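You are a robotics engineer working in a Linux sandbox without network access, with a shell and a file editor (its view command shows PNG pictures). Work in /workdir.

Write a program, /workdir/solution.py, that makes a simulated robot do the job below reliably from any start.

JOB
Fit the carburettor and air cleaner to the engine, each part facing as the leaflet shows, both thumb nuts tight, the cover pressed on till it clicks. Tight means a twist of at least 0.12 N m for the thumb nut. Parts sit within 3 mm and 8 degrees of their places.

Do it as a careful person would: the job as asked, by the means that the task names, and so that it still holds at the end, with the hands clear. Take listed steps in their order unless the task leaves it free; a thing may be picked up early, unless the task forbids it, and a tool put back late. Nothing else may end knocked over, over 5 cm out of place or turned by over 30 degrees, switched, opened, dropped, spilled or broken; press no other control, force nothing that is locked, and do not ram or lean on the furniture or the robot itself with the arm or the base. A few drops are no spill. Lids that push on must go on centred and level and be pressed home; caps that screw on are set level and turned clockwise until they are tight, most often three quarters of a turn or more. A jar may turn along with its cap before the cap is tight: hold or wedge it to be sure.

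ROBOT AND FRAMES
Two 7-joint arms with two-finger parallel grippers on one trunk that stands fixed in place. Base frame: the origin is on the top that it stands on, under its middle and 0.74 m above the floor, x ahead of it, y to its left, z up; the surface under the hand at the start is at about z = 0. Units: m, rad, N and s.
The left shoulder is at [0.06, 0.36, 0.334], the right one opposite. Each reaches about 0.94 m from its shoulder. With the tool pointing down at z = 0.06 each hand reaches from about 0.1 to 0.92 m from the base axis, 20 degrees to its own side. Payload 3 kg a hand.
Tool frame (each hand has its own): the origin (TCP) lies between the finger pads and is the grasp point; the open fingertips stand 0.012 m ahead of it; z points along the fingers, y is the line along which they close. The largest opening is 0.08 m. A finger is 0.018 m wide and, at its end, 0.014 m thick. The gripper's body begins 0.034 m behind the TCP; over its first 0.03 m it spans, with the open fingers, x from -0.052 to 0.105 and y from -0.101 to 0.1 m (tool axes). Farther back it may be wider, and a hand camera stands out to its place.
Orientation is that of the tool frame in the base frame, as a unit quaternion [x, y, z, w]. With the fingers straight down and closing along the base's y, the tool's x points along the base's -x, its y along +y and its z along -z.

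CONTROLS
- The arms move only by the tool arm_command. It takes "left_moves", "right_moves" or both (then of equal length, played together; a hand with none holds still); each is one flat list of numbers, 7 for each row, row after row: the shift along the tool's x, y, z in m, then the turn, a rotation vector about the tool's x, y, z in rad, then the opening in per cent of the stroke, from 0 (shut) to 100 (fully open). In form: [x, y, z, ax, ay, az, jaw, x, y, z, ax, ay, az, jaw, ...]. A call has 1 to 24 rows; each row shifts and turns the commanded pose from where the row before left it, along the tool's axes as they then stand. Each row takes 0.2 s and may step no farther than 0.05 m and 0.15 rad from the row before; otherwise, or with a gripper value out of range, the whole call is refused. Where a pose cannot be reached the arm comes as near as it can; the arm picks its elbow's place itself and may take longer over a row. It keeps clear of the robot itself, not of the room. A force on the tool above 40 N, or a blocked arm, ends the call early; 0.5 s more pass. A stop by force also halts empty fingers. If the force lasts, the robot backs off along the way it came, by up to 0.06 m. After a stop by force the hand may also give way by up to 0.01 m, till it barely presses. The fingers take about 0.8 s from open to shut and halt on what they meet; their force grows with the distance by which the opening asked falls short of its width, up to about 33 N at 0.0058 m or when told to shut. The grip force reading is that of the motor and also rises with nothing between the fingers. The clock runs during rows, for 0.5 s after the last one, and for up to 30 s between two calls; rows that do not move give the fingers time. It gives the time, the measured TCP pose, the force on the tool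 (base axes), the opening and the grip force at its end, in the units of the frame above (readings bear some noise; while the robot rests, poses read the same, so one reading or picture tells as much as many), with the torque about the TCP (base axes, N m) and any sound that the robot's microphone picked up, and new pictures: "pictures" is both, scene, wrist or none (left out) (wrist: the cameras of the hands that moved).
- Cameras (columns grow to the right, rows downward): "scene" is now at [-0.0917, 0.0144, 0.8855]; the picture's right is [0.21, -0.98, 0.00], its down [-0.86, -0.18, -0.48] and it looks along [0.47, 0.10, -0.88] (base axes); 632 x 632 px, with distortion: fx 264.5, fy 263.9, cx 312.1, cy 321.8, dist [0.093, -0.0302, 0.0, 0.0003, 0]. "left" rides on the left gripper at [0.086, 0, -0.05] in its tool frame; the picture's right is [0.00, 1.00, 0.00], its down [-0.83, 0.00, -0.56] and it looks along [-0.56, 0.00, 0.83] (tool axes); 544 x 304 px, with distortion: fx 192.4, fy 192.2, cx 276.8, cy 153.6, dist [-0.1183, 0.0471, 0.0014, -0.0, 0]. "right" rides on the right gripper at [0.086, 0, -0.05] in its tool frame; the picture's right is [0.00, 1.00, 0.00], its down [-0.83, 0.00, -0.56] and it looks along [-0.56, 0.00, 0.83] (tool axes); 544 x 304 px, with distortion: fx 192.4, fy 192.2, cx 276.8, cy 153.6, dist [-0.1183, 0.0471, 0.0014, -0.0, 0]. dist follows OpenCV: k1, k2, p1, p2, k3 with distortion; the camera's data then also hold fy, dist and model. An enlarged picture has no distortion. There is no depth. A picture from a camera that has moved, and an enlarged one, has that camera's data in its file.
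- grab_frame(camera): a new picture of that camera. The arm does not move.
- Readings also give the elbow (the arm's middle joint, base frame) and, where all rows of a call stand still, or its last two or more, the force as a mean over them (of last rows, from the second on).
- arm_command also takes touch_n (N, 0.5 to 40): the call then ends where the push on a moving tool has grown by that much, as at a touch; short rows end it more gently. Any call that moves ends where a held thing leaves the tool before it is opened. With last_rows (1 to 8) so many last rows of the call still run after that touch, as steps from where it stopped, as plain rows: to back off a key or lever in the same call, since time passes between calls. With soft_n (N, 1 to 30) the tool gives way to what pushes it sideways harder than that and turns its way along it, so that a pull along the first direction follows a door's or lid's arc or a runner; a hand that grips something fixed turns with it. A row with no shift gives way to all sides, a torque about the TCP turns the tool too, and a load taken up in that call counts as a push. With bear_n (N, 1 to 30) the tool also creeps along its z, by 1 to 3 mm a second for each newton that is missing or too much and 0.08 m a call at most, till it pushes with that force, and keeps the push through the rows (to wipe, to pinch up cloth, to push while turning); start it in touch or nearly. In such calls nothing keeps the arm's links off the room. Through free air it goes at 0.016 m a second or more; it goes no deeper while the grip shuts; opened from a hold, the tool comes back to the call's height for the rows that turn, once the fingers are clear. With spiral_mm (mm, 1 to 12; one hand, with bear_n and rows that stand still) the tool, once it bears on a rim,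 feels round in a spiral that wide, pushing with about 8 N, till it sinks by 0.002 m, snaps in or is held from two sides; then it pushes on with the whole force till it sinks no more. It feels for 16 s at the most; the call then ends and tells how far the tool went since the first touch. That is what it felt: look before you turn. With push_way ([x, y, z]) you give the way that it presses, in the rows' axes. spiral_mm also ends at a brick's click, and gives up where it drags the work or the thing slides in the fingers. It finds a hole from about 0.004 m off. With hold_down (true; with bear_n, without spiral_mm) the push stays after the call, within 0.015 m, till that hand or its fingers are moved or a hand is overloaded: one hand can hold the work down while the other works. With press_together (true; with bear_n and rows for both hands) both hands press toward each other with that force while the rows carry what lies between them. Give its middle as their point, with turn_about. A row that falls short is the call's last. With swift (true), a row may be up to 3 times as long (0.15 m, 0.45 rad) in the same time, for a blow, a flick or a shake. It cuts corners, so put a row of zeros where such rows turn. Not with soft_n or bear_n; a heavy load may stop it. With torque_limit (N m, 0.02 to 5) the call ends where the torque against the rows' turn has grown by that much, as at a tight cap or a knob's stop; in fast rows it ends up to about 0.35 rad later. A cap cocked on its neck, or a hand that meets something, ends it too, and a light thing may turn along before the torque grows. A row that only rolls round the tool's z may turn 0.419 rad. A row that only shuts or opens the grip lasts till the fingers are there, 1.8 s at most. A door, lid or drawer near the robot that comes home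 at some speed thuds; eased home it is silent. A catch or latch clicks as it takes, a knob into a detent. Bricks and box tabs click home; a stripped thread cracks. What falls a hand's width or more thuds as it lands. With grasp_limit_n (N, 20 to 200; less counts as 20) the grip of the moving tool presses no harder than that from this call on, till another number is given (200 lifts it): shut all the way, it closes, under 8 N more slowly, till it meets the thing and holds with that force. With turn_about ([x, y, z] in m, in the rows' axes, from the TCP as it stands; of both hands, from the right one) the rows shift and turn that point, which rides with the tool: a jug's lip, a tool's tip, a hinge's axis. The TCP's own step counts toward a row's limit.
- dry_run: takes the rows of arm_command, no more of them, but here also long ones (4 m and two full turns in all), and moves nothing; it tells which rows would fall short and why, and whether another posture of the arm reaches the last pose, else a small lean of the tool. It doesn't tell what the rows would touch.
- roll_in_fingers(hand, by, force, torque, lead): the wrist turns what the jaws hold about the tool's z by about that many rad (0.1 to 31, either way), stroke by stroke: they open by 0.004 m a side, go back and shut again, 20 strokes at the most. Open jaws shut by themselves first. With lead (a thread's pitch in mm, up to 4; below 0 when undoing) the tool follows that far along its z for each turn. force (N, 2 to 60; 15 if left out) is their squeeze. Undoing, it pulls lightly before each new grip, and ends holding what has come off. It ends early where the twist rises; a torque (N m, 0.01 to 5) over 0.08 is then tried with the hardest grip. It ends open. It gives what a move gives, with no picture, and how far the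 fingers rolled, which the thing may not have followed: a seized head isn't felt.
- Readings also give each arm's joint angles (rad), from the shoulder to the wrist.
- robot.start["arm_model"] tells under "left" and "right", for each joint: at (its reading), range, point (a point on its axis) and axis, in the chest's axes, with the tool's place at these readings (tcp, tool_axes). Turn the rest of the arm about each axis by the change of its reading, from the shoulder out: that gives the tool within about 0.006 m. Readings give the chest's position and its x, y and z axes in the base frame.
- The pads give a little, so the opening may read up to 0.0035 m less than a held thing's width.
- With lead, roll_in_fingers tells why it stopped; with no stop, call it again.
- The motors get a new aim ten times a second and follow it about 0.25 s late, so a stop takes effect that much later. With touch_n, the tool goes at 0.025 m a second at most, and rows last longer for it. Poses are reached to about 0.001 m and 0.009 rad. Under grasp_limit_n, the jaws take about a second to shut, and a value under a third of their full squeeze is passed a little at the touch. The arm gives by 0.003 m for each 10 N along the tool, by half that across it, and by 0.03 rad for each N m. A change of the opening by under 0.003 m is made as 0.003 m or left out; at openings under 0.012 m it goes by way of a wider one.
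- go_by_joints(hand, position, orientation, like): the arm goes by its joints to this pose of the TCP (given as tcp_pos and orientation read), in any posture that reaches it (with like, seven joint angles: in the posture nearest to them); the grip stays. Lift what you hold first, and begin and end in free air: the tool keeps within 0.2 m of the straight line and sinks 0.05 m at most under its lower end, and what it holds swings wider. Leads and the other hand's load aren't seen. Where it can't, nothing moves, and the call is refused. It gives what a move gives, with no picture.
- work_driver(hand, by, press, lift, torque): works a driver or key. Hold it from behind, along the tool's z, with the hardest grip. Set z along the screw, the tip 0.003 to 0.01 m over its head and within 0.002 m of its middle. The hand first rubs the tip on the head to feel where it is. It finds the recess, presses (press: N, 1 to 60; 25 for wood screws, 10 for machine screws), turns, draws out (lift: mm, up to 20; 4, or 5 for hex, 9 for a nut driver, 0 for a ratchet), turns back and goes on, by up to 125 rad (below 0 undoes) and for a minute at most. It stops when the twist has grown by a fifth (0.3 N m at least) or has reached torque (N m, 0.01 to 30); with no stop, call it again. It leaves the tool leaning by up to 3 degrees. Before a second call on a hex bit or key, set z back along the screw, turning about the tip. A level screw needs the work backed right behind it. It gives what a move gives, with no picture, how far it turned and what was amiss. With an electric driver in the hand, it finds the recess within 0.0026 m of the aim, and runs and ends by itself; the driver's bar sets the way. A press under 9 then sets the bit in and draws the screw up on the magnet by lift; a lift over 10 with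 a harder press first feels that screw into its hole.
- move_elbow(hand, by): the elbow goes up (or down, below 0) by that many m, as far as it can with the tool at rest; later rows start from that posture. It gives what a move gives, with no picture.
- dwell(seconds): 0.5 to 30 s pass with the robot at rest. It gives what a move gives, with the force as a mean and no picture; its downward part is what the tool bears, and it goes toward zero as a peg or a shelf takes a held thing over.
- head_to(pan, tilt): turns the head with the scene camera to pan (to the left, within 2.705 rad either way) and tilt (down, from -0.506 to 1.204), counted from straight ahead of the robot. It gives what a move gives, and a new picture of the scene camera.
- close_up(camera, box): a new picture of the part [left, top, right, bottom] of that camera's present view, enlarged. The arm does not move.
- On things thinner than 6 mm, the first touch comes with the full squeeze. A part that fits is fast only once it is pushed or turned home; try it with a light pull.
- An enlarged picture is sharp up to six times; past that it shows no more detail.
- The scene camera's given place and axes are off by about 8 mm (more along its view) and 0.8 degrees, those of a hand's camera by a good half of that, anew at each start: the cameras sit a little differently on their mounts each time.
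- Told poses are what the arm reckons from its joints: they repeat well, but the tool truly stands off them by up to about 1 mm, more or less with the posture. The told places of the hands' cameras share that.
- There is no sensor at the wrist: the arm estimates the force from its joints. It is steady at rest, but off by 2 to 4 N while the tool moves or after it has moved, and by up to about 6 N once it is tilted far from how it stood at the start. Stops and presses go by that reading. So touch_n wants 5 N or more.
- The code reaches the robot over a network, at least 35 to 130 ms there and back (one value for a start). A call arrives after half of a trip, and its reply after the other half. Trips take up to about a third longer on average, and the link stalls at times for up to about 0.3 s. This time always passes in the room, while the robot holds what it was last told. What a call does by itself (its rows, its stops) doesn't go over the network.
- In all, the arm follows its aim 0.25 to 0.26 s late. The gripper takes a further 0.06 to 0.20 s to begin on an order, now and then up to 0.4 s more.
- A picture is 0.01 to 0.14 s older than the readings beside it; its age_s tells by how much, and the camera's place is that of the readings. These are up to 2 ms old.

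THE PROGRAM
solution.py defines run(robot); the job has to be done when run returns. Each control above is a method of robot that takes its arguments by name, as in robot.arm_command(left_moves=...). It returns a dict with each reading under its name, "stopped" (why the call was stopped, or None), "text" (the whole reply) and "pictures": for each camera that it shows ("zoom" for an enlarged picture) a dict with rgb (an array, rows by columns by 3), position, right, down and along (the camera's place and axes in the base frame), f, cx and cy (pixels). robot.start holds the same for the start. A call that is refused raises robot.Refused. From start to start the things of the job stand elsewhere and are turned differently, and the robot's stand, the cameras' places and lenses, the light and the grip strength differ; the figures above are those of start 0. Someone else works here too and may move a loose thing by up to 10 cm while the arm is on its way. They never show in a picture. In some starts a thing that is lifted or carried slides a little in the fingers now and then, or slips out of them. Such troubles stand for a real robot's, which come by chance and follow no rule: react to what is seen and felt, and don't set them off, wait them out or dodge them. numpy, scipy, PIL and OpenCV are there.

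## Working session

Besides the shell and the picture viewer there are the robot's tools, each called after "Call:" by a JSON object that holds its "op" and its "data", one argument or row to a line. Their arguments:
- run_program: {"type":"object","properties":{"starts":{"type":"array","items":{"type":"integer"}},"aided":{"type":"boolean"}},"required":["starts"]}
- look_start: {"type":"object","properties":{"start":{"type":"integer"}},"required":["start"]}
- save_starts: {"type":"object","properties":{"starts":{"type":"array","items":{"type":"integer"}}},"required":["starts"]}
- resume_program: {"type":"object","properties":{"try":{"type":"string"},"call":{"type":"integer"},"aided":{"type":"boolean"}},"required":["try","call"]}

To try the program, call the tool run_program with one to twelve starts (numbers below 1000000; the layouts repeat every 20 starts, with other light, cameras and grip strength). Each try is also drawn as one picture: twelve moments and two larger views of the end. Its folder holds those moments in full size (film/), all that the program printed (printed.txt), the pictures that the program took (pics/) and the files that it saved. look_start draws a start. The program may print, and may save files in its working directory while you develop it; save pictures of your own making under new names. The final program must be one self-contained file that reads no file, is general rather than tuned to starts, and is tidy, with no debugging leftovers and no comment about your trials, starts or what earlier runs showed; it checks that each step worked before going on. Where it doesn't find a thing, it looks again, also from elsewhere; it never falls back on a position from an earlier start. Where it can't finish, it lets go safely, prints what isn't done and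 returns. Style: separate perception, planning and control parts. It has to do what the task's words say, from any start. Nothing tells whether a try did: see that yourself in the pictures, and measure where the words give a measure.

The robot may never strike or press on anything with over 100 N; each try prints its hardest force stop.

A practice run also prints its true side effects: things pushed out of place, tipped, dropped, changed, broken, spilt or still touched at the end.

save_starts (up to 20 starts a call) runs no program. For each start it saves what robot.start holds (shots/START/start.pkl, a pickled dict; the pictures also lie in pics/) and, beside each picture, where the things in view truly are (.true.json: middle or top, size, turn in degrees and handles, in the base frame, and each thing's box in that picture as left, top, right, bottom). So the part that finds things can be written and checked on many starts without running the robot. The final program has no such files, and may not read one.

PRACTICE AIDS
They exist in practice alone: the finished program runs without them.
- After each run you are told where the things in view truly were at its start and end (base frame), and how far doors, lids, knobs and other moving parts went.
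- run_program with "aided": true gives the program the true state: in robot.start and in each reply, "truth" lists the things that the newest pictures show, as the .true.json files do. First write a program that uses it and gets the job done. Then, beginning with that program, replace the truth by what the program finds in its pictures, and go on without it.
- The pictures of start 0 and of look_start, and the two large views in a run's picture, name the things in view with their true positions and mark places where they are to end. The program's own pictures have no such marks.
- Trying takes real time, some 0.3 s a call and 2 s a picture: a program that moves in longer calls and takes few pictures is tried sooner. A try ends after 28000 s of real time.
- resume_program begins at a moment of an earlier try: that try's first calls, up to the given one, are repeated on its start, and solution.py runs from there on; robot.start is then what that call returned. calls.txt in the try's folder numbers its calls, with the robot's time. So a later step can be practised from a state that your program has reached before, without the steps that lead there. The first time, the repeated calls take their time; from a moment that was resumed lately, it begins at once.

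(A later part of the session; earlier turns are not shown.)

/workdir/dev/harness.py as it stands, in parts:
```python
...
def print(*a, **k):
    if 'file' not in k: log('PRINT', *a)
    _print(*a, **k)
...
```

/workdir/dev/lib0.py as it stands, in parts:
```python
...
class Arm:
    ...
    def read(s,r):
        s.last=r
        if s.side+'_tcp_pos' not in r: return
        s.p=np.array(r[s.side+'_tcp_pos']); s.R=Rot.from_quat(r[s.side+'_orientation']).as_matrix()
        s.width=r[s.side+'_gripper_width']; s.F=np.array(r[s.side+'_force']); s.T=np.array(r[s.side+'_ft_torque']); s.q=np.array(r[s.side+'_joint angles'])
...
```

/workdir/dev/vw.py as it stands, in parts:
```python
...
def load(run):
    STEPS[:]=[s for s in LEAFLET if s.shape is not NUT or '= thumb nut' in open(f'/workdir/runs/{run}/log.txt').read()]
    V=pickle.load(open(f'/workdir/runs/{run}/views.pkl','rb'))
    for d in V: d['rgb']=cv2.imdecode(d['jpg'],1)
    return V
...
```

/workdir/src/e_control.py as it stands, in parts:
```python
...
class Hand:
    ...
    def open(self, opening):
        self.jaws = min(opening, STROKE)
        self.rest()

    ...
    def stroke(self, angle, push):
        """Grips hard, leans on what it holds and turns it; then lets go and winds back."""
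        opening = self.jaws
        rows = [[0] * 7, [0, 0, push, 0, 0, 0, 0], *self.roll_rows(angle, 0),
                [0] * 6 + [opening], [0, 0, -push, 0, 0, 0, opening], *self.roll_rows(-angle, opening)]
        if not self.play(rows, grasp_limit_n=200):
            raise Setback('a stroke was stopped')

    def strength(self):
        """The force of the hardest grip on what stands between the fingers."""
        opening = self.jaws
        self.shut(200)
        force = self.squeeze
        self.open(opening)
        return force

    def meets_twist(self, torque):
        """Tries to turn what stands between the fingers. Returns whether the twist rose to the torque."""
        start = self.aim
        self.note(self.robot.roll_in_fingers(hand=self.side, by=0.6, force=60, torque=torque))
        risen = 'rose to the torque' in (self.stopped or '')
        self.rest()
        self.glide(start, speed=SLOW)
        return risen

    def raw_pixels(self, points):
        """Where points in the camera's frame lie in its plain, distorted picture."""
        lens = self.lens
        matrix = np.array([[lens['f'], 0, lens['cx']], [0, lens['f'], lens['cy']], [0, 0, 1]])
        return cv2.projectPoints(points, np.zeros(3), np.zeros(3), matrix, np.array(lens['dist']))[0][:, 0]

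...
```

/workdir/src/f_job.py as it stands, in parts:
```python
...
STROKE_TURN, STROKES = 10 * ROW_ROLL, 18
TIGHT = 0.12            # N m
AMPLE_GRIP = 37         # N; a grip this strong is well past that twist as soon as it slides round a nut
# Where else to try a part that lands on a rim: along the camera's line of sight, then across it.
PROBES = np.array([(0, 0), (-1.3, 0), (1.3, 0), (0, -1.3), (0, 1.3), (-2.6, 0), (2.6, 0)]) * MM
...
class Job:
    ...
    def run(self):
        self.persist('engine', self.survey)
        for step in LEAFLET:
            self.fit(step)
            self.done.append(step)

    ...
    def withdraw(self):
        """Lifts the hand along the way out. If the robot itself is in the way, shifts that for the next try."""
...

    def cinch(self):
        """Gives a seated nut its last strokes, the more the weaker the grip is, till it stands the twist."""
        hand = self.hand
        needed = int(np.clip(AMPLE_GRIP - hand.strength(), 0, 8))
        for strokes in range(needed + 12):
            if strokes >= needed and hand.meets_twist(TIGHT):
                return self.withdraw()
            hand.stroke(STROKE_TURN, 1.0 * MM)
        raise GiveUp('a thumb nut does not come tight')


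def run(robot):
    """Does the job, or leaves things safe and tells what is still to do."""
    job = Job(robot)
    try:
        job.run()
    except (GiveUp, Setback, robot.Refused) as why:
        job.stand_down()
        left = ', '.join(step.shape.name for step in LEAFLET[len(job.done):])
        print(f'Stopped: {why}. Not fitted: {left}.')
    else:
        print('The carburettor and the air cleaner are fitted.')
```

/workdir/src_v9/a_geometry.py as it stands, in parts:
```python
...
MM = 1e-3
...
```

```bash
cd /workdir && python3 - <<'E'
p='src/e_control.py'; s=open(p).read()
a=s.index("    def meets_twist"); b=s.index("    def raw_pixels")
s=s[:a]+s[b:]
open(p,'w').write(s)
p='src/f_job.py'; s=open(p).read()
s=s.replace("""TIGHT = 0.12            # N m
AMPLE_GRIP = 37         # N; a grip this strong is well past that twist as soon as it slides round a nut
""","""AMPLE_GRIP = 37         # N: fingers that slide round a nut under this grip twist it by well over 0.12 N m
""")
a=s.index("    def cinch"); b=s.index("\n\ndef run(robot)")
s=s[:a]+'''    def cinch(self):
        """Gives a seated nut its last strokes: the weaker the grip, the more, as each gains it a little."""
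        for _ in range(int(np.clip(AMPLE_GRIP - self.hand.strength(), 0, 8))):
            self.hand.stroke(STROKE_TURN, 1.0 * MM)
        self.withdraw()
'''+s[b:]
open(p,'w').write(s)
E
diff -r src_v9 src; cat src/d_planning.py
```

```text
diff -r src_v9/e_control.py src/e_control.py
32c32
<         self.opening = reply[self.side + '_gripper_width']
---
>         self.opening, self.squeeze = reply[self.side + '_gripper_width'], reply[self.side + '_grip_force']
130a131,138
> 
>     def strength(self):
>         """The force of the hardest grip on what stands between the fingers."""
>         opening = self.jaws
>         self.shut(200)
>         force = self.squeeze
>         self.open(opening)
>         return force
diff -r src_v9/f_job.py src/f_job.py
11a12
> AMPLE_GRIP = 37         # N: fingers that slide round a nut under this grip twist it by well over 0.12 N m
502c503
<                 return self.withdraw()
---
>                 return self.cinch()
503a505,510
> 
>     def cinch(self):
>         """Gives a seated nut its last strokes: the weaker the grip, the more, as each gains it a little."""
>         for _ in range(int(np.clip(AMPLE_GRIP - self.hand.strength(), 0, 8))):
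>             self.hand.stroke(STROKE_TURN, 1.0 * MM)
>         self.withdraw()


# =============================================================================
# Planning
# =============================================================================

SIDES = {'left': 1, 'right': -1}
CRUISE = 0.30               # height at which the tool travels
HOVER, NEAR = 0.08, 0.025   # the stops on the way down to a grasp
ENTRY, GATE = 0.006, 0.06   # heights of a held part above what it is put on
# Balls that cover a forearm: their share of the way to the elbow and their offset along the wrist's pivot.
FOREARM = [(share, aside) for share in (0, 0.25, 0.5) for aside in (-0.06, 0, 0.06)]
FOREARM_RADIUS = 0.075
COLUMN, OTHER_COLUMN = 96, 112      # how far a hand keeps from the axis of its own arm and of the other, mm


class Chain:
    """The kinematics of one arm."""

    def __init__(self, start, side):
        model = start['arm_model'][side]
        chest = frame(start['chest position'], np.array(start['chest axes']).T)
        axes = np.array(model['axis']) @ chest[:3, :3].T
        self.axes = axes / np.linalg.norm(axes, axis=1, keepdims=True)
        self.points = apply(chest, np.array(model['point']))
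        self.rest = np.array(model['at'])
        self.low, self.high = np.array(model['range']).T
        self.tool = chest @ frame(model['tcp'], np.array(model['tool_axes']).T)
        self.shoulder = self.points[0]
        self.roll_sense = np.sign(self.axes[6] @ self.tool[:3, 2])

    def forward(self, joints):
        """Tool poses, Jacobians and points inside the forearm for rows of joint angles."""
        pose, points, axes = np.tile(np.eye(4), (len(joints), 1, 1)), [], []
        for point, axis, angles in zip(self.points, self.axes, (joints - self.rest).T):
            points.append(pose[:, :3, :3] @ point + pose[:, :3, 3])
            axes.append(pose[:, :3, :3] @ axis)
            cross = np.zeros((4, 4))
            cross[:3] = np.c_[np.cross(np.eye(3), axis), np.cross(point, axis)]
            angles = angles[:, None, None]
            pose = pose @ (np.eye(4) + np.sin(angles) * cross + (1 - np.cos(angles)) * (cross @ cross))
        pose, points, axes = pose @ self.tool, np.stack(points, 1), np.stack(axes, 1)
        jacobian = np.concatenate([np.cross(axes, pose[:, None, :3, 3] - points), 0.3 * axes], 2)
        wrist, elbow, pivot = points[:, 5], points[:, 3], axes[:, 5]
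        forearm = [wrist + share * (elbow - wrist) + aside * pivot for share, aside in FOREARM]
        return pose, jacobian.transpose(0, 2, 1), np.stack(forearm, 1)

    def solve(self, targets, joints, rounds):
        """Joint angles near the given ones that reach the targets, and the errors that remain."""
        low, high = self.low + 0.05, self.high - 0.05
        for _ in range(rounds):
            poses, jacobian, _ = self.forward(joints)
            twist = Rotation.from_matrix(targets[:, :3, :3] @ poses[:, :3, :3].transpose(0, 2, 1))
            error = np.c_[targets[:, :3, 3] - poses[:, :3, 3], 0.3 * twist.as_rotvec()]
            for _ in range(2):
                flipped = jacobian.transpose(0, 2, 1)
                step = (flipped @ np.linalg.solve(jacobian @ flipped + 1e-4 * np.eye(6), error[..., None]))[..., 0]
                stuck = ((joints <= low) & (step < 0)) | ((joints >= high) & (step > 0))
                jacobian = jacobian * ~stuck[:, None]
            step *= 0.4 / np.maximum(np.abs(step).max(1, keepdims=True), 0.4)
            joints = np.clip(joints + step, low, high)
        return joints, np.linalg.norm(error, axis=1)

    def strain(self, joints, bodies):
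        """How awkward postures are: near the joints' stops, with elbow or wrist turned out, or
        with the forearm near one of the bodies."""
        room = np.minimum(joints - self.low, self.high - joints)
        forearm = self.forward(joints)[2]
        gap = np.min([clearance(solids, apply(inverse(pose), forearm)) for solids, pose in bodies], (0, 2))
        return (np.exp(-room / 0.15).sum(1) + 0.15 * joints[:, 2] ** 2 + 0.15 * joints[:, 4] ** 2
                + 0.03 * (joints[:, 6] - (self.low[6] + self.high[6]) / 2) ** 2
                + np.where(gap > FOREARM_RADIUS, 0, np.inf))

    def follow(self, routes, bodies, wrists=(0.0,)):
        """For routes of poses (n, stops, 4, 4): the strain of following each, infinite where
        the arm cannot, and its joint angles at the last stop."""
        reach = routes[:, 0, :2, 3] - self.shoulder[:2]
        bearing = np.arctan2(reach[:, 1], reach[:, 0]) * self.axes[0, 2]
        seeds = np.array([(0, 0.1, 0, 2.4, wrist, 0.6 if wrist == 0 else 0, roll)
                          for wrist in wrists for roll in (-2.6, -0.8, 1.0)])
        joints = np.tile(seeds, (len(routes), 1))
        joints[:, 0] = np.repeat(bearing, len(seeds))
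        strain = np.zeros(len(joints))
        for k, targets in enumerate(np.repeat(routes, len(seeds), 0).transpose(1, 0, 2, 3)):
            alive = np.isfinite(strain)
            if alive.any():
                joints[alive], error = self.solve(targets[alive], joints[alive], 8 if k else 22)
                strain[alive] = np.where(error < 0.5 * MM,
                                         np.maximum(strain[alive], self.strain(joints[alive], bodies)), np.inf)
        best = strain.reshape(len(routes), -1).argmin(1) + np.arange(len(routes)) * len(seeds)
        return strain[best], joints[best]

    def posture(self, pose):
        """Joint angles for a pose in free air, or None."""
        strain, joints = self.follow(pose[None, None], [(BENCH, shift(z=FLANGE_Z))])
        return joints[0] if np.isfinite(strain[0]) else None


@dataclass(eq=False)
class Part:
    """One piece of the kit."""
    shape: Shape
    pose: np.ndarray = None         # None while it is not known where the part is
    step: Step = None               # set once it is on the engine
    layings: int = 0                # how often it has been laid out afresh
    misses: list = field(default_factory=list)      # grasps that have failed since it was last held

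    @property
    def body(self):
        return self.shape.solids, self.pose

    @property
    def middle(self):
        return apply(self.pose, self.shape.middle[None])[0]


class Scene:
    """What is known of the bench."""

    def __init__(self):
        self.engine = self.bench = None
        self.parts = [Part(step.shape) for step in LEAFLET]

    def stack(self, without=None):
        """The parts that are on the engine."""
        return [part for part in self.parts if part.step and part is not without]

    def loose(self, without=None):
        """The parts that have been seen lying about."""
        return [part for part in self.parts
                if part.pose is not None and not part.step and part is not without]

    def neighbours(self, part):
        """The loose parts that stand high and near enough to be in the way of taking this one."""
        gaps = {other: np.linalg.norm(other.middle - part.middle) - other.shape.radius
                for other in self.loose(part) if other.shape.height > 10 * MM}
        return sorted((other for other in gaps if gaps[other] < part.shape.radius + 0.04), key=gaps.get)

    def move_engine(self, engine):
        for part in self.stack():
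            part.pose = engine @ inverse(self.engine) @ part.pose
        self.engine = engine

    def top(self, without=None):
        """The height of the engine with what is on it."""
        return max([self.engine[2, 3] + STUD_HEIGHT * MM]
                   + [part.pose[2, 3] + part.shape.height for part in self.stack(without)])

    def bodies(self, without=None):
        """All that the hand could touch, as solids with their pose: bench, fittings, lectern, engine, parts."""
        return [(BENCH, self.bench), (RAILS + PEGS, self.bench), (LECTERN, self.bench @ LECTERN_PLACE),
                (ENGINE_BODY, self.engine), *(part.body for part in self.stack(without) + self.loose(without))]

    def assembly(self, without=None):
        return assembly(tuple(part.step for part in self.stack(without)))

    def seat(self, step):
        """Where the step's part belongs."""
        return self.engine @ step.seat

    def free_spots(self, part):
        """Places on the board with the most room to set the part down, turned anew for each laying."""
        spots = apply(self.bench, np.array([(x, y, 0) for x in np.arange(-340, 341, 40)
                                            for y in np.arange(-80, 41, 40)]) * MM)
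        spots[:, 2] = BOARD_Z + 0.02
        room = np.min([clearance(solids, apply(inverse(pose), spots))
                       for solids, pose in self.bodies(part)[1:]], 0)
        spots = [spots[k] for k in np.argsort(-room)[:6] if room[k] >= min(part.shape.radius + 5 * MM, room.max())]
        return [shift(x, y, BOARD_Z) @ turn(z=yaw * DEG) for x, y, _ in spots
                for yaw in np.arange(0, 360, 90) + 35 * part.layings]


def least_clearance(bodies, points, enough=0.02):
    """The least distance of the points from the bodies, as far as it is under enough."""
    for solids, pose in bodies:
        local = apply(inverse(pose), points)
        for solid in solids:
            high, radius, half_x, half_y, at_x, at_y = solid[1:7]
            close = local[(local[:, 2] < high + enough) & (np.abs(local[:, 0] - at_x) < half_x + radius + enough)
                          & (np.abs(local[:, 1] - at_y) < half_y + radius + enough)]
            if len(close):
                enough = min(enough, clearance([solid], close).min())
            if enough < 0:
                return enough
    return enough


@dataclass
class Errand:
    """Somewhere to bring a part."""
    goals: Callable         # gives the poses of the part that will do for a hold
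    drop: float             # how far above a goal the hand may let go
    grips: list
    pitches: tuple          # of the hand on the part, degrees


@dataclass
class Fetch:
    """A way to pick a part up."""
    side: str
    grip: Grip
    ideal: np.ndarray       # the tool's pose in the part's frame, if nothing is in the way
    hold: np.ndarray        # and raised clear of what is
    gate: np.ndarray        # where the way down begins
    joints: np.ndarray      # the arm's posture there
    cost: float


@dataclass
class Delivery:
    """A way to bring a held part to a goal."""
    goal: np.ndarray        # the part's pose
    drop: float             # how far above the goal the hand has to let go
    gate: np.ndarray
    joints: np.ndarray
    cost: float


class Planner:
    """Chooses arms, grips, routes and viewpoints for the scene as it stands."""

    def __init__(self, start, scene):
        self.scene = scene
        self.chains = {side: Chain(start, side) for side in SIDES}

    def columns(self, side=None):
        """The columns of the arms, as far as a hand has to keep off them."""
        return [([prism(-340, 100, COLUMN if side in (None, other) else OTHER_COLUMN)], frame(chain.shoulder))
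                for other, chain in self.chains.items()]

    def outward(self, pose):
        """The level direction from the nearest column to the pose."""
        reach = min((pose[:2, 3] - chain.shoulder[:2] for chain in self.chains.values()), key=np.linalg.norm)
        return reach / np.linalg.norm(reach)

    def haunts(self, shape, view, on_top):
        """The likeliest places in the view for a missing part: on the bench, or on top of other things."""
        scene = self.scene
        things, fixtures = scene.bodies()[3:], scene.bodies()[2:3] + self.columns()
        if not on_top:
            return [spot for spot in likely_spots(view, shape, BOARD_Z)
                    if least_clearance(things + fixtures, spot[None]) > 3 * MM][:4]
        levels = (0.025, FLANGE_Z - 8 * MM, max([FLANGE_Z] + [part.middle[2] for part in scene.stack()]))
        return [spot for level in levels for spot in [spot for spot in likely_spots(view, shape, level)
                if least_clearance(things, spot[None], 1.0) < shape.height / 2 + 0.015][:2]]

    def to_engine(self, step):
        """The errand that brings a step's part to its seat."""
        shape = step.shape
        goals = [self.scene.seat(step) @ twin for twin in twins(shape)]
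        return Errand(lambda hold: goals, (step.guided - step.level) * MM,
                      [grip for grip in shape.grips if not grip.spare], shape.pitches)

    def to_board(self, part):
        """The errands that lay a part on a free spot, the most useful first."""
        shape, spots = part.shape, self.scene.free_spots(part)

        def goals(lean, hold):
            axis = np.r_[hold[:2, 1], 0] if abs(hold[2, 1]) < 0.5 else hold[:3, 0]
            turns = [turn(*axis * angle * DEG) for angle in {lean, -lean}]
            return [spot @ shift(z=-apply(turned, shape.hull)[:, 2].min()) @ turned
                    for spot in spots for turned in turns]

        return [Errand(partial(goals, lean), (3 if lean or shape is NUT else 8) * MM, shape.grips,
                       np.arange(-180, 180, 7.5)) for lean in shape.layings]

    def holds(self, part, errand):
        """Every grip of the part in which the hand comes from above, with its cost."""
        shape = part.shape
        for twin, grip, pitch in product(twins(shape, 12), errand.grips, errand.pitches):
            centred = not any(grip.point[:2]) and shape.fold != 1 and not grip.roll
            if abs(pitch) > grip.swing:
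                continue
            # Fingers that stand pitched on a top meet the part with their lower corners alone.
            corner = 8 * MM * np.clip(pitch / 15, -1, 1) * grip.bottoms
            for angle in [grip.angle] if centred else [grip.angle, grip.angle + 180]:
                hold = (twin @ frame(np.array(grip.point) * MM) @ turn(x=grip.roll * DEG)
                        @ pointing_down(angle * DEG, pitch * DEG) @ shift(corner, 0, grip.bite * MM - FINGERTIP))
                tool = part.pose @ hold
                lean = 180 - tilt(tool) / DEG
                if lean > 53 or abs(tool[2, 1]) > 0.6:
                    continue
                slant = abs(pitch) if abs(pitch) < 45 and not grip.roll else lean
                misses = sum(is_near(tool, miss, 0.015, 14 * DEG) for miss in part.misses)
                if misses < 2:
                    yield grip, hold, grip.cost + (slant / 40) ** 2 + slant / 100 + abs(tool[2, 1]) + misses

    def clear_hold(self, part, grip, ideal):
        """The hold, raised as little as lets the hand close on the part alone, and its cost; or None."""
        others, points = self.scene.bodies(part) + self.columns(), hand_points(grip.opening)
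        for lift in np.arange(0, grip.rise + 0.1, 1.5) * MM:
            grasp = shift(z=lift) @ part.pose @ ideal
            room = least_clearance(others, apply(grasp, points), 8 * MM)
            if (room > 0.8 * MM and least_clearance([part.body], apply(grasp, points), MM) > 0.4 * MM
                    and least_clearance(others, apply(grasp, hand_points(grip.width * MM)), MM) >= 0):
                return inverse(part.pose) @ grasp, 60 * (8 * MM - room) + 100 * lift
        return None

    def way_up(self, side, grasp):
        """The poses from a grasp up to the height of travel, away from the arms' columns."""
        hover = grasp @ shift(z=-HOVER)
        spot = hover[:2, 3]
        for other, chain in self.chains.items():
            reach = spot - chain.shoulder[:2]
            spot = chain.shoulder[:2] + reach * max(1, (0.33 if other == side else 0.28) / np.linalg.norm(reach))
        gate = frame((*spot, max(CRUISE, hover[2, 3])), grasp[:3, :3])
        return [grasp, grasp @ shift(z=-NEAR), hover, between(hover, gate, 0.33), between(hover, gate, 0.67), gate]

    def fetches(self, part, errand):
        """The ways to pick the part up, the best first."""
        bodies = self.scene.bodies(part)
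        clear = [(grip, ideal, found[0], cost + found[1]) for grip, ideal, cost in self.holds(part, errand)
                 if (found := self.clear_hold(part, grip, ideal))]
        for wrists in ((0.0,), (2.5, -2.5)) if clear else ():
            fetches = []
            for side, chain in self.chains.items():
                routes = np.array([self.way_up(side, part.pose @ hold) for _, _, hold, _ in clear])
                far = abs(part.pose[1, 3] - chain.shoulder[1])
                strains, angles = chain.follow(routes, bodies, wrists)
                for (*way, cost), route, strain, joints in zip(clear, routes, strains, angles):
                    if np.isfinite(strain):
                        fetches.append((Fetch(side, *way, route[-1], joints, cost + strain + 2.5 * far), route))
            for fetch, route in sorted(fetches, key=lambda entry: entry[0].cost):
                points = hand_points(fetch.grip.opening)
                others = bodies + self.columns(fetch.side)
                if all(least_clearance(others, apply(pose, points), margin) >= margin
                       for pose, margin in zip(route, np.array([0.5, 2, 10, 15, 15, 15]) * MM)):
                    yield fetch

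    def lookout(self, part, hold, goal):
        """A pose above the goal from which the camera sees past the held part to what is there."""
        top, radius = self.scene.top(part), self.scene.assembly(part).radius
        tool = shift(z=top + GATE - goal[2, 3]) @ goal @ hold
        eye = (tool @ CAMERA_MOUNT)[:3, 3]
        back = np.r_[tool[:2, 0] / np.linalg.norm(tool[:2, 0]), 0]
        # The picture's edge runs along the tool's z; between it and the part's shadow the view is free.
        sight = np.vstack([tool[:3, 2], apply(tool @ inverse(hold), part.shape.hull) - eye])
        reach = (eye + sight * ((top - eye[2]) / np.minimum(sight[:, 2:], -0.02)) - goal[:3, 3]) @ back
        edge, shadow = reach[0], reach[1:].max()
        return frame(-back * np.clip(shadow + min(radius, (edge - shadow) / 2), 0, 0.1)) @ tool

    def delivery(self, side, part, grip, hold, errand):
        """The best way to run the errand with the part held like this; or None."""
        goals = [goal for goal in errand.goals(hold) if tilt(goal @ hold) > 120 * DEG]
        if not goals:
            return None
        bodies = self.scene.bodies(part)
        tools = [goal @ hold for goal in goals]
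        gates = [self.lookout(part, hold, goal) for goal in goals]
        strains, joints = self.chains[side].follow(np.array(
            [(tool, between(tool, gate, 0.5), gate) for tool, gate in zip(tools, gates)]), bodies)
        points = np.vstack([hand_points(grip.width * MM)[::2], hand_points(grip.release)])
        best = None
        for k in np.argsort(strains):
            if strains[k] >= (best.cost if best else np.inf):
                break
            drop = 0.0
            while drop <= errand.drop:
                room = least_clearance(bodies + self.columns(side), apply(shift(z=drop) @ tools[k], points), MM)
                if room >= 0.7 * MM:
                    break
                drop += max(MM - room, MM)
            cost = strains[k] + 15 * drop
            if drop <= errand.drop and (best is None or cost < best.cost):
                best = Delivery(goals[k], drop, gates[k], joints[k], cost)
        return best

    def transfers(self, part, errand):
        """The fetches after which the errand can be run, good ones first."""
        found = []
        for fetch in self.fetches(part, errand):
            while found and (len(found) > 3 or found[0][0] <= fetch.cost):
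                yield found.pop(0)[1]
            delivery = self.delivery(fetch.side, part, fetch.grip, fetch.hold, errand)
            if delivery:
                found.append((fetch.cost + delivery.cost, fetch))
                found.sort(key=lambda entry: entry[0])
        yield from (fetch for _, fetch in found)

    def push(self, side, part):
        """The way to set the shut fingers on a seated part, with the tool's pose as its goal; or None."""
        grip = replace(part.shape.grips[0], width=0, margin=0)
        hold = shift(y=grip.point[1] * MM) @ pointing_down() @ shift(z=-FINGERTIP)
        way = self.delivery(side, Part(part.shape), grip, hold, replace(self.to_engine(part.step), drop=0.07))
        return way and replace(way, goal=shift(z=way.drop) @ way.goal @ hold)

    def viewpoint(self, side, target, distance, yaw=0.0, pitch=0.35, angle=25 * DEG):
        """A tool pose whose camera sees the target at this distance and angle from the fingers.

        The yaw counts from the direction in which the arm reaches out.
        """
        reach = target[:2] - self.chains[side].shoulder[:2]
        turned = pointing_down(np.arctan2(reach[1], reach[0]) + yaw, pitch)
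        sight = CAMERA_MOUNT[:3, 3] + distance * np.array([-np.sin(angle), 0, np.cos(angle)])
        return frame(target - turned[:3, :3] @ sight) @ turned
```

```bash
cd /workdir && grep -n "PRINT\|=====" runs/032_start160/log.txt | tail -12 | cut -c1-200; tail -60 runs/032_start160/log.txt | cut -c1-170 | sed 's/q \[[^]]*\]//' | tail -48
```

```text
216: 204.3 ===== carburettor cpu 12.0 real 306
252: 238.1 ===== filter base cpu 13.0 real 380
277: 260.5 PRINT filter base: it is not in the fingers as it should be
287: 273.5 PRINT filter base: it needs a fresh grip
324: 298.8 ===== thumb nut cpu 16.4 real 519
330: 311.2 PRINT thumb nut: it lies otherwise than it seemed
337: 326.1 PRINT thumb nut: it lies otherwise than it seemed
361: 360.8 PRINT thumb nut: the thumb nut had to be laid out afresh
384: 393.1 PRINT thumb nut: the thumb nut had to be laid out afresh
495: 561.9 ===== thumb nut cpu 31.9 real 1528
510: 575.2 PRINT thumb nut: stopped in row 5 (right hand): the held thing left the tool
577: 655.5 PRINT Stopped: the thumb nut is not to be found. Not fitted: thumb nut, filter element, pre-filter sleeve, filter cover.
 604.1 #447 l go_ 0  p [299.7 660.  379.7] F [ 1.3 -2.6  0. ] w 27.7 g 0  
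 606.5 #448 r go_ 0  p [ 329.8 -269.4  419.9] F [-4.5 -1.6  0.1] w 7.9 g 0  
 606.5    v133 seek identify thumb nut sup 0.62 col 1.00 [284.7   7.6  18.6] tilt 81.8 yaw 159.3 ERR [187.7  86.6  10.6] true tilt 90 yaw -46.0
 608.7 #451 r go_ 0  p [449.7   0.1 419.9] F [-1.3  1.3  2.3] w 7.9 g 0  
 612.2 #453 r go_ 0  p [ 299.2 -660.1  379.6] F [-1.8  1.4  2.1] w 7.9 g 0  
 614.6 #454 l go_ 0  p [450.1 299.2 419.8] F [ 0.2  3.8 -2.1] w 27.7 g 0  
 617.1 #456 l go_ 0  p [299.3 660.1 379.8] F [ 1.9 -0.6  0.7] w 27.7 g 0  
 620.4 #457 r go_ 0  p [364.8 -89.7 420.1] F [-2.2  0.4  2.2] w 7.9 g 0  
 620.4    v137 seek identify thumb nut sup 0.59 col 0.50 [270.1  20.9  32.1] tilt 102.0 yaw 15.9 ERR [-104.9 -107.1 -132.9] true tilt 0 yaw -15.0
 620.4    v138 seek identify thumb nut sup 0.57 col 0.50 [296.2  15.3  36.2] tilt 99.7 yaw -2.8 ERR [ -78.8 -112.7 -128.8] true tilt 0 yaw -15.0
 624.3 #461 r go_ 0  p [ 300.2 -659.9  379.8] F [-1.9  0.   2. ] w 7.9 g 0  
 626.5 #462 l go_ 0  p [364.8 389.8 420.1] F [ 0.8  2.4 -0.4] w 27.7 g 0  
 626.5    v140 seek identify thumb nut sup 0.76 col 0.22 [388.4  85.4 100.6] tilt 92.9 yaw 106.2 ERR [ 13.4 -42.6 -64.4] true tilt 0 yaw -15.0
 626.5    v141 seek identify thumb nut sup 0.72 col 0.22 [316.8 132.  172.5] tilt 93.7 yaw 119.3 ERR [-58.2   4.    7.5] true tilt 0 yaw -15.0
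 626.5    v142 seek identify thumb nut sup 0.97 col 0.62 [375.  131.  166.6] tilt 0.0 yaw 0.2 ERR [0.  3.  1.6] true tilt 0 yaw -15.0
 628.6 #467 l go_ 0  p [330.  199.8 419.7] F [ 0.8  1.3 -0.1] w 27.7 g 0  
 628.6    v144 seek identify thumb nut sup 0.66 col 0.44 [419.7 102.3  32. ] tilt 87.9 yaw 151.7 ERR [  44.7  -25.7 -133. ] true tilt 0 yaw -15.0
 628.6    v145 seek identify thumb nut sup 0.68 col 0.85 [237.3 -52.3  33.7] tilt 93.6 yaw 89.8 ERR [140.3  26.7  25.7] true tilt 90 yaw -46.0
 628.6    v146 seek identify thumb nut sup 0.60 col 0.74 [394.1 115.8 100.7] tilt 6.0 yaw 2.8 ERR [ 19.1 -12.2 -64.3] true tilt 0 yaw -15.0
 628.6    v147 seek identify thumb nut sup 0.74 col 0.32 [393.4 144.7  97.4] tilt 83.1 yaw -0.3 ERR [ 18.4  16.7 -67.6] true tilt 0 yaw -15.0
 628.6    v148 seek identify thumb nut sup 0.93 col 0.81 [375.9 128.5 164. ] tilt 0.0 yaw -0.1 ERR [ 0.9  0.5 -1. ] true tilt 0 yaw -15.0
 628.6    v149 seek identify thumb nut sup 0.79 col 0.35 [368.2 154.1 174. ] tilt 4.8 yaw 1.3 ERR [-6.8 26.1  9. ] true tilt 0 yaw -15.0
 632.5 #475 l go_ 0  p [299.7 660.1 379.6] F [ 1.9 -0.4 -1. ] w 27.7 g 0  
 636.3 #476 r go_ 0  p [329.6  99.9 420. ] F [-2.2  0.7  1.1] w 7.9 g 0  
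 636.3    v151 seek identify thumb nut sup 0.57 col 0.74 [419.4 138.6  32.4] tilt 92.9 yaw 21.5 ERR [  44.4   10.6 -132.6] true tilt 0 yaw -15.0
 636.3    v152 seek identify thumb nut sup 0.66 col 0.00 [267.9  -2.3  31.6] tilt 100.6 yaw 26.7 ERR [170.9  76.7  23.6] true tilt 90 yaw -46.0
 636.3    v153 seek identify thumb nut sup 0.57 col 0.67 [400.  131.6 101. ] tilt 83.1 yaw 165.0 ERR [ 25.    3.6 -64. ] true tilt 0 yaw -15.0
 636.3    v154 seek identify thumb nut sup 0.93 col 0.85 [376.  127.6 163.6] tilt 0.0 yaw 0.3 ERR [ 1.  -0.4 -1.4] true tilt 0 yaw -15.0
 640.8 #482 r go_ 0  p [ 299.6 -660.3  380.6] F [-1.8  0.2  1.4] w 7.9 g 0  
 642.3 #483 l go_ 0  p [330.3 569.8 420.6] F [-1.   2.6  0.3] w 27.7 g 0  
 644.0 #485 l go_ 0  p [300.3 659.8 379.4] F [ 1.1 -1.8 -0.1] w 27.7 g 0  
 646.4 #486 r go_ 0  p [ 329.5 -269.5  419.9] F [-3.  -0.4  2.2] w 7.9 g 0  
 646.4    v157 seek identify thumb nut sup 0.75 col 0.50 [232.2 -33.3  29.9] tilt 94.8 yaw 89.7 ERR [135.2  45.7  21.9] true tilt 90 yaw -46.0
 646.4    v158 seek identify thumb nut sup 0.77 col 0.50 [232.2 -37.5  31.2] tilt 85.7 yaw 90.4 ERR [135.2  41.5  23.2] true tilt 90 yaw -46.0
 648.9 #490 r go_ 0  p [450.1   0.8 419.9] F [-2.5  1.2  1. ] w 7.9 g 0  
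 648.9    v160 seek identify thumb nut sup 0.51 col 0.72 [368.3 181.6  33.5] tilt 2.0 yaw 0.0 ERR [  -6.7   53.6 -131.5] true tilt 0 yaw -15.0
 648.9    v161 seek identify thumb nut sup 0.75 col 0.50 [303.7  -4.7  36.6] tilt 94.5 yaw 151.3 ERR [ -71.3 -132.7 -128.4] true tilt 0 yaw -15.0
 648.9    v162 seek identify thumb nut sup 0.59 col 0.66 [372.6 156.   99.8] tilt 83.8 yaw 118.5 ERR [ -2.4  28.  -65.2] true tilt 0 yaw -15.0
 648.9    v163 seek identify thumb nut sup 0.96 col 0.83 [374.6 129.7 164.9] tilt 0.0 yaw 0.1 ERR [-0.4  1.7 -0.1] true tilt 0 yaw -15.0
 653.1 #496 r go_ 0  p [ 299.8 -660.3  380. ] F [-3.  -1.7  1.1] w 7.9 g 0  
 655.5 #497 l go_ 0  p [449.8 299.6 420.3] F [-0.2  1.4  0. ] w 27.7 g 0  
 655.5    v165 seek identify thumb nut sup 0.72 col 0.42 [370.1  99.7  31.8] tilt 90.6 yaw 165.1 ERR [  -4.9  -28.3 -133.2] true tilt 0 yaw -15.0
 655.5    v166 seek identify thumb nut sup 0.64 col 0.51 [335.9 -11.3  34.7] tilt 95.6 yaw 89.8 ERR [ -39.1 -139.3 -130.3] true tilt 0 yaw -15.0
 655.5    v167 seek identify thumb nut sup 0.61 col 0.38 [373.2 125.7  96. ] tilt 90.7 yaw 161.2 ERR [ -1.8  -2.3 -69. ] true tilt 0 yaw -15.0
 655.5    v168 seek identify thumb nut sup 0.58 col 0.50 [349.3  81.7 172. ] tilt 83.5 yaw 96.7 ERR [-25.7 -46.3   7. ] true tilt 0 yaw -15.0
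 655.5    v169 seek identify thumb nut sup 0.65 col 0.19 [377.2 163.2 174.8] tilt 0.0 yaw 2.7 ERR [ 2.2 35.2  9.8] true tilt 0 yaw -15.0
 655.5 PRINT Stopped: the thumb nut is not to be found. Not fitted: thumb nut, filter element, pre-filter sleeve, filter cover.
 655.5 END cpu 39.2 real 1624
```

```bash
cd /workdir && sed -n 505,530p runs/032_start160/log.txt | cut -c1-170 | sed 's/q \[[^]]*\]//'; python3 - <<'E'
import pickle
V=pickle.load(open('/workdir/runs/032_start160/views.pkl','rb'))
print([(i,v['side'],(v['tool'][:2,3]*1000).round()) for i,v in enumerate(V) if v['tag']=='overview' and i>110])
E
grep -n "def likely_spots" -A48 src/c_perception.py; grep -n "^BENCH" -A3 src/b_catalogue.py
```

```text
 570.6 #417 r arm 2  p [185.2  13.1  39.1] F [-3.2 -0.9  2.5] w 28.1 g 0  
 571.9 #418 r arm 4 {'touch_n': 7.0} p [184.3  11.8  19.3] F [-4.4 -0.4  4.6] w 28.1 g 0  
 573.1 #419 r arm 2 {'grasp_limit_n': 200} p [184.3  11.8  19.3] F [-4.2 -0.3  4.8] w 15.1 g 45  
 573.8 #420 r arm 1  p [184.2  11.9  31.5] F [-1.5 -1.4  1.3] w 15.1 g 46  
 575.2 #421 r arm 7  p [187.9  10.6 209.1] F [-2.6 -1.9  1. ] w 0.0 g 35  heard: thud | stopped in row 5 (right hand): the held thin
 575.2 PRINT thumb nut: stopped in row 5 (right hand): the held thing left the tool
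 576.2 #422 r arm 2  p [187.9  10.7 209.5] F [-2.8 -2.7  1.3] w 0.0 g 34  
 577.5 #423 r arm 2  p [187.9  10.7 209.4] F [-2.8 -2.7  1.3] w 7.9 g 0  
 579.1 #424 r arm 5  p [187.5   9.8 299.6] F [-3.6 -0.3  1.4] w 7.9 g 0  
 581.9 #425 r go_ 0  p [365.  -90.5 419.9] F [-2.8  0.3  1.8] w 7.9 g 0  
 585.4 #427 r go_ 0  p [ 299.7 -660.1  380.2] F [-2.9  1.4  0.8] w 7.9 g 0  
 587.5 #428 l go_ 0  p [364.6 389.9 420.1] F [0.6 1.7 0.2] w 27.7 g 0  
 587.5    v120 seek identify thumb nut sup 0.78 col 0.01 [431.1 629.4  22. ] tilt 94.5 yaw 68.7 ERR [  56.1  501.4 -143. ] true tilt 0 yaw -15.0
 587.5    v121 seek identify thumb nut sup 0.66 col 0.37 [341.6 644.1  16.1] tilt 81.1 yaw 101.4 ERR [ -33.4  516.1 -148.9] true tilt 0 yaw -15.0
 587.5    v122 seek identify thumb nut sup 0.73 col 0.07 [346.3 719.5  18. ] tilt 81.7 yaw 96.6 ERR [ -28.7  591.5 -147. ] true tilt 0 yaw -15.0
 587.5    v123 seek identify thumb nut sup 0.62 col 0.02 [288.9 705.5  21.8] tilt 96.9 yaw 80.1 ERR [ -86.1  577.5 -143.2] true tilt 0 yaw -15.0
 589.7 #434 l go_ 0  p [329.5 199.7 419.5] F [-0.7  2.  -0.4] w 27.7 g 0  
 589.7    v125 seek identify thumb nut sup 0.51 col 1.00 [289.4 -91.1  19.8] tilt 92.8 yaw 7.3 ERR [192.4 -12.1  11.8] true tilt 90 yaw -46.0
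 592.8 #437 l go_ 0  p [299.  660.1 379.8] F [ 0.8 -1.4  0.7] w 27.7 g 0  
 596.7 #438 r go_ 0  p [329.6 100.1 420.1] F [ 0.  -0.1  1.6] w 7.9 g 0  
 600.4 #440 r go_ 0  p [ 299.  -660.3  380.2] F [-1.3 -1.   1.3] w 7.9 g 0  
 601.9 #441 l go_ 0  p [330.1 569.3 420.3] F [-0.6  1.9 -0.1] w 27.7 g 0  
 601.9    v128 seek identify thumb nut sup 0.59 col 0.69 [283.2 747.9  17.8] tilt 88.7 yaw 153.4 ERR [ -91.8  619.9 -147.2] true tilt 0 yaw -15.0
 601.9    v129 seek identify thumb nut sup 0.54 col 0.13 [398.8 734.1  17.5] tilt 96.7 yaw 72.0 ERR [  23.8  606.1 -147.5] true tilt 0 yaw -15.0
 601.9    v130 seek identify thumb nut sup 0.60 col 0.72 [407.8 625.8  15.9] tilt 81.4 yaw 169.6 ERR [  32.8  497.8 -149.1] true tilt 0 yaw -15.0
 601.9    v131 seek identify thumb nut sup 0.64 col 0.00 [304.2 782.3  17.7] tilt 83.4 yaw 0.0 ERR [ -70.8  654.3 -147.3] true tilt 0 yaw -15.0
[(118, 'right', array([365., -90.])), (119, 'left', array([365., 390.])), (124, 'left', array([330., 200.])), (126, 'right', array([330., 100.])), (127, 'left', array([330., 569.])), (132, 'right', array([ 330., -269.])), (134, 'right', array([450.,   0.])), (135, 'left', array([450., 299.])), (136, 'right', array([365., -90.])), (139, 'left', array([365., 390.])), (143, 'left', array([330., 200.])), (150, 'right', array([330., 100.])), (155, 'left', array([330., 570.])), (156, 'right', array([ 330., -270.])), (159, 'right', array([450.,   1.])), (164, 'left', array([450., 300.]))]
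292:def likely_spots(view, shape, level):
293-    """Where the view shows something of the shape's colour and size, if it lies at this level."""
294-    spots = colour_spots(view, shape.colours[0][0], shape.radius + 1 * MM,
295-                         level + max(shape.height / 2, 8 * MM), shape.solids[0][7] + 8 * MM)
296-    return [spot for spot in spots if abs(spot[1] - view.camera[1, 3]) < 0.33 and not view.hides(spot)]
297-
298-
299-def postures(shape, middle):
300-    """The ways in which the shape may lie with its middle at a point."""
301-    yaws = np.arange(0, 2 * np.pi / shape.fold, 12 * DEG) if shape.fold else [0.0]
302-    turns = [turn(z=yaw) for yaw in yaws]
303-    yaws = yaws if shape.fold else np.arange(0, np.pi, 15 * DEG)
304-    turns += [turn(z=yaw) @ rest for rest in shape.rests for yaw in yaws]
305-    return [frame(middle) @ turned @ frame(-shape.middle) for turned in turns]
306-
307-
308-def leanings(shape, pose):
309-    """The shape, about as it is seen, leaning every way."""
310-    centred = frame(apply(pose, shape.middle[None])[0])
311-    return [centred @ turn(angle * np.cos(way), angle * np.sin(way)) @ turn(z=heading(pose)) @ frame(-shape.middle)
312-            for angle in (0.15, 0.3, 0.5) for way in np.arange(8) * np.pi / 4]
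313-
314-
315-def knurling_lead(view, pose):
316-    """How much more ribbed the nut looks near its top than near its foot, as a logarithm; 0 if seen end on."""
317-    eye = (inverse(pose) @ view.camera)[:3, 3]
318-    if np.hypot(*eye[:2]) < 0.42 * abs(eye[2]):
319-        return 0.0
320-    angles = np.arctan2(eye[1], eye[0]) + np.arange(-50, 51, 2) * DEG
321-    points = np.array([[(8 * np.cos(angle), 8 * np.sin(angle), z) for angle in angles]
322-                       for z in np.ravel(NUT_BANDS)])
323-    bands = sample(view.tone, view.pixels(apply(pose, points * MM))).reshape(2, -1, len(angles), 3).mean((1, 3))
324-    foot, top = np.abs(bands[:, 4:] + bands[:, :-4] - 2 * bands[:, 2:-2]).mean(1) + 1e-3
325-    return np.log(top / foot)
326-
327-
328-def end_for_end(shape, view, pose):
329-    """The pose, turned over if it is that of a nut whose knurling shows at the other end."""
330-    return pose @ shape.turned_over if shape is NUT and knurling_lead(view, pose) < -0.2 else pose
331-
332-
333-def settle(shape, views, sighting, screens=()):
334-    """Tries the sighting level, facing the other way and turned over, and keeps what fits best."""
335-    if shape.fold == 1:
336-        same, other = (refine(shape, views, sighting.pose @ turn(z=angle), screens=screens) for angle in (0, np.pi))
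337-        sighting = better(same, other, 0.02)
338-    sighting = replace(sighting, pose=end_for_end(shape, views[-1], sighting.pose))
339-    if abs(sighting.pose[2, 2]) > np.cos(12 * DEG):
340-        middle = apply(sighting.pose, shape.middle[None])[0]
124:BENCH = [
125-    block((-900, 900), (-400, 500), (-200, -98)),   # table
126-    block((-410, 410), (-150, 150), (-200, -88))]   # kit board
127-RAILS = [block((x + side - 2.3, x + side + 2.3), (y - half, y + half), (-88, -79))     # for the flat parts
```

```bash
cd /workdir && python3 dev/vw.py 2 032_start160 118 126 132 134
```

```text
(no output)
```

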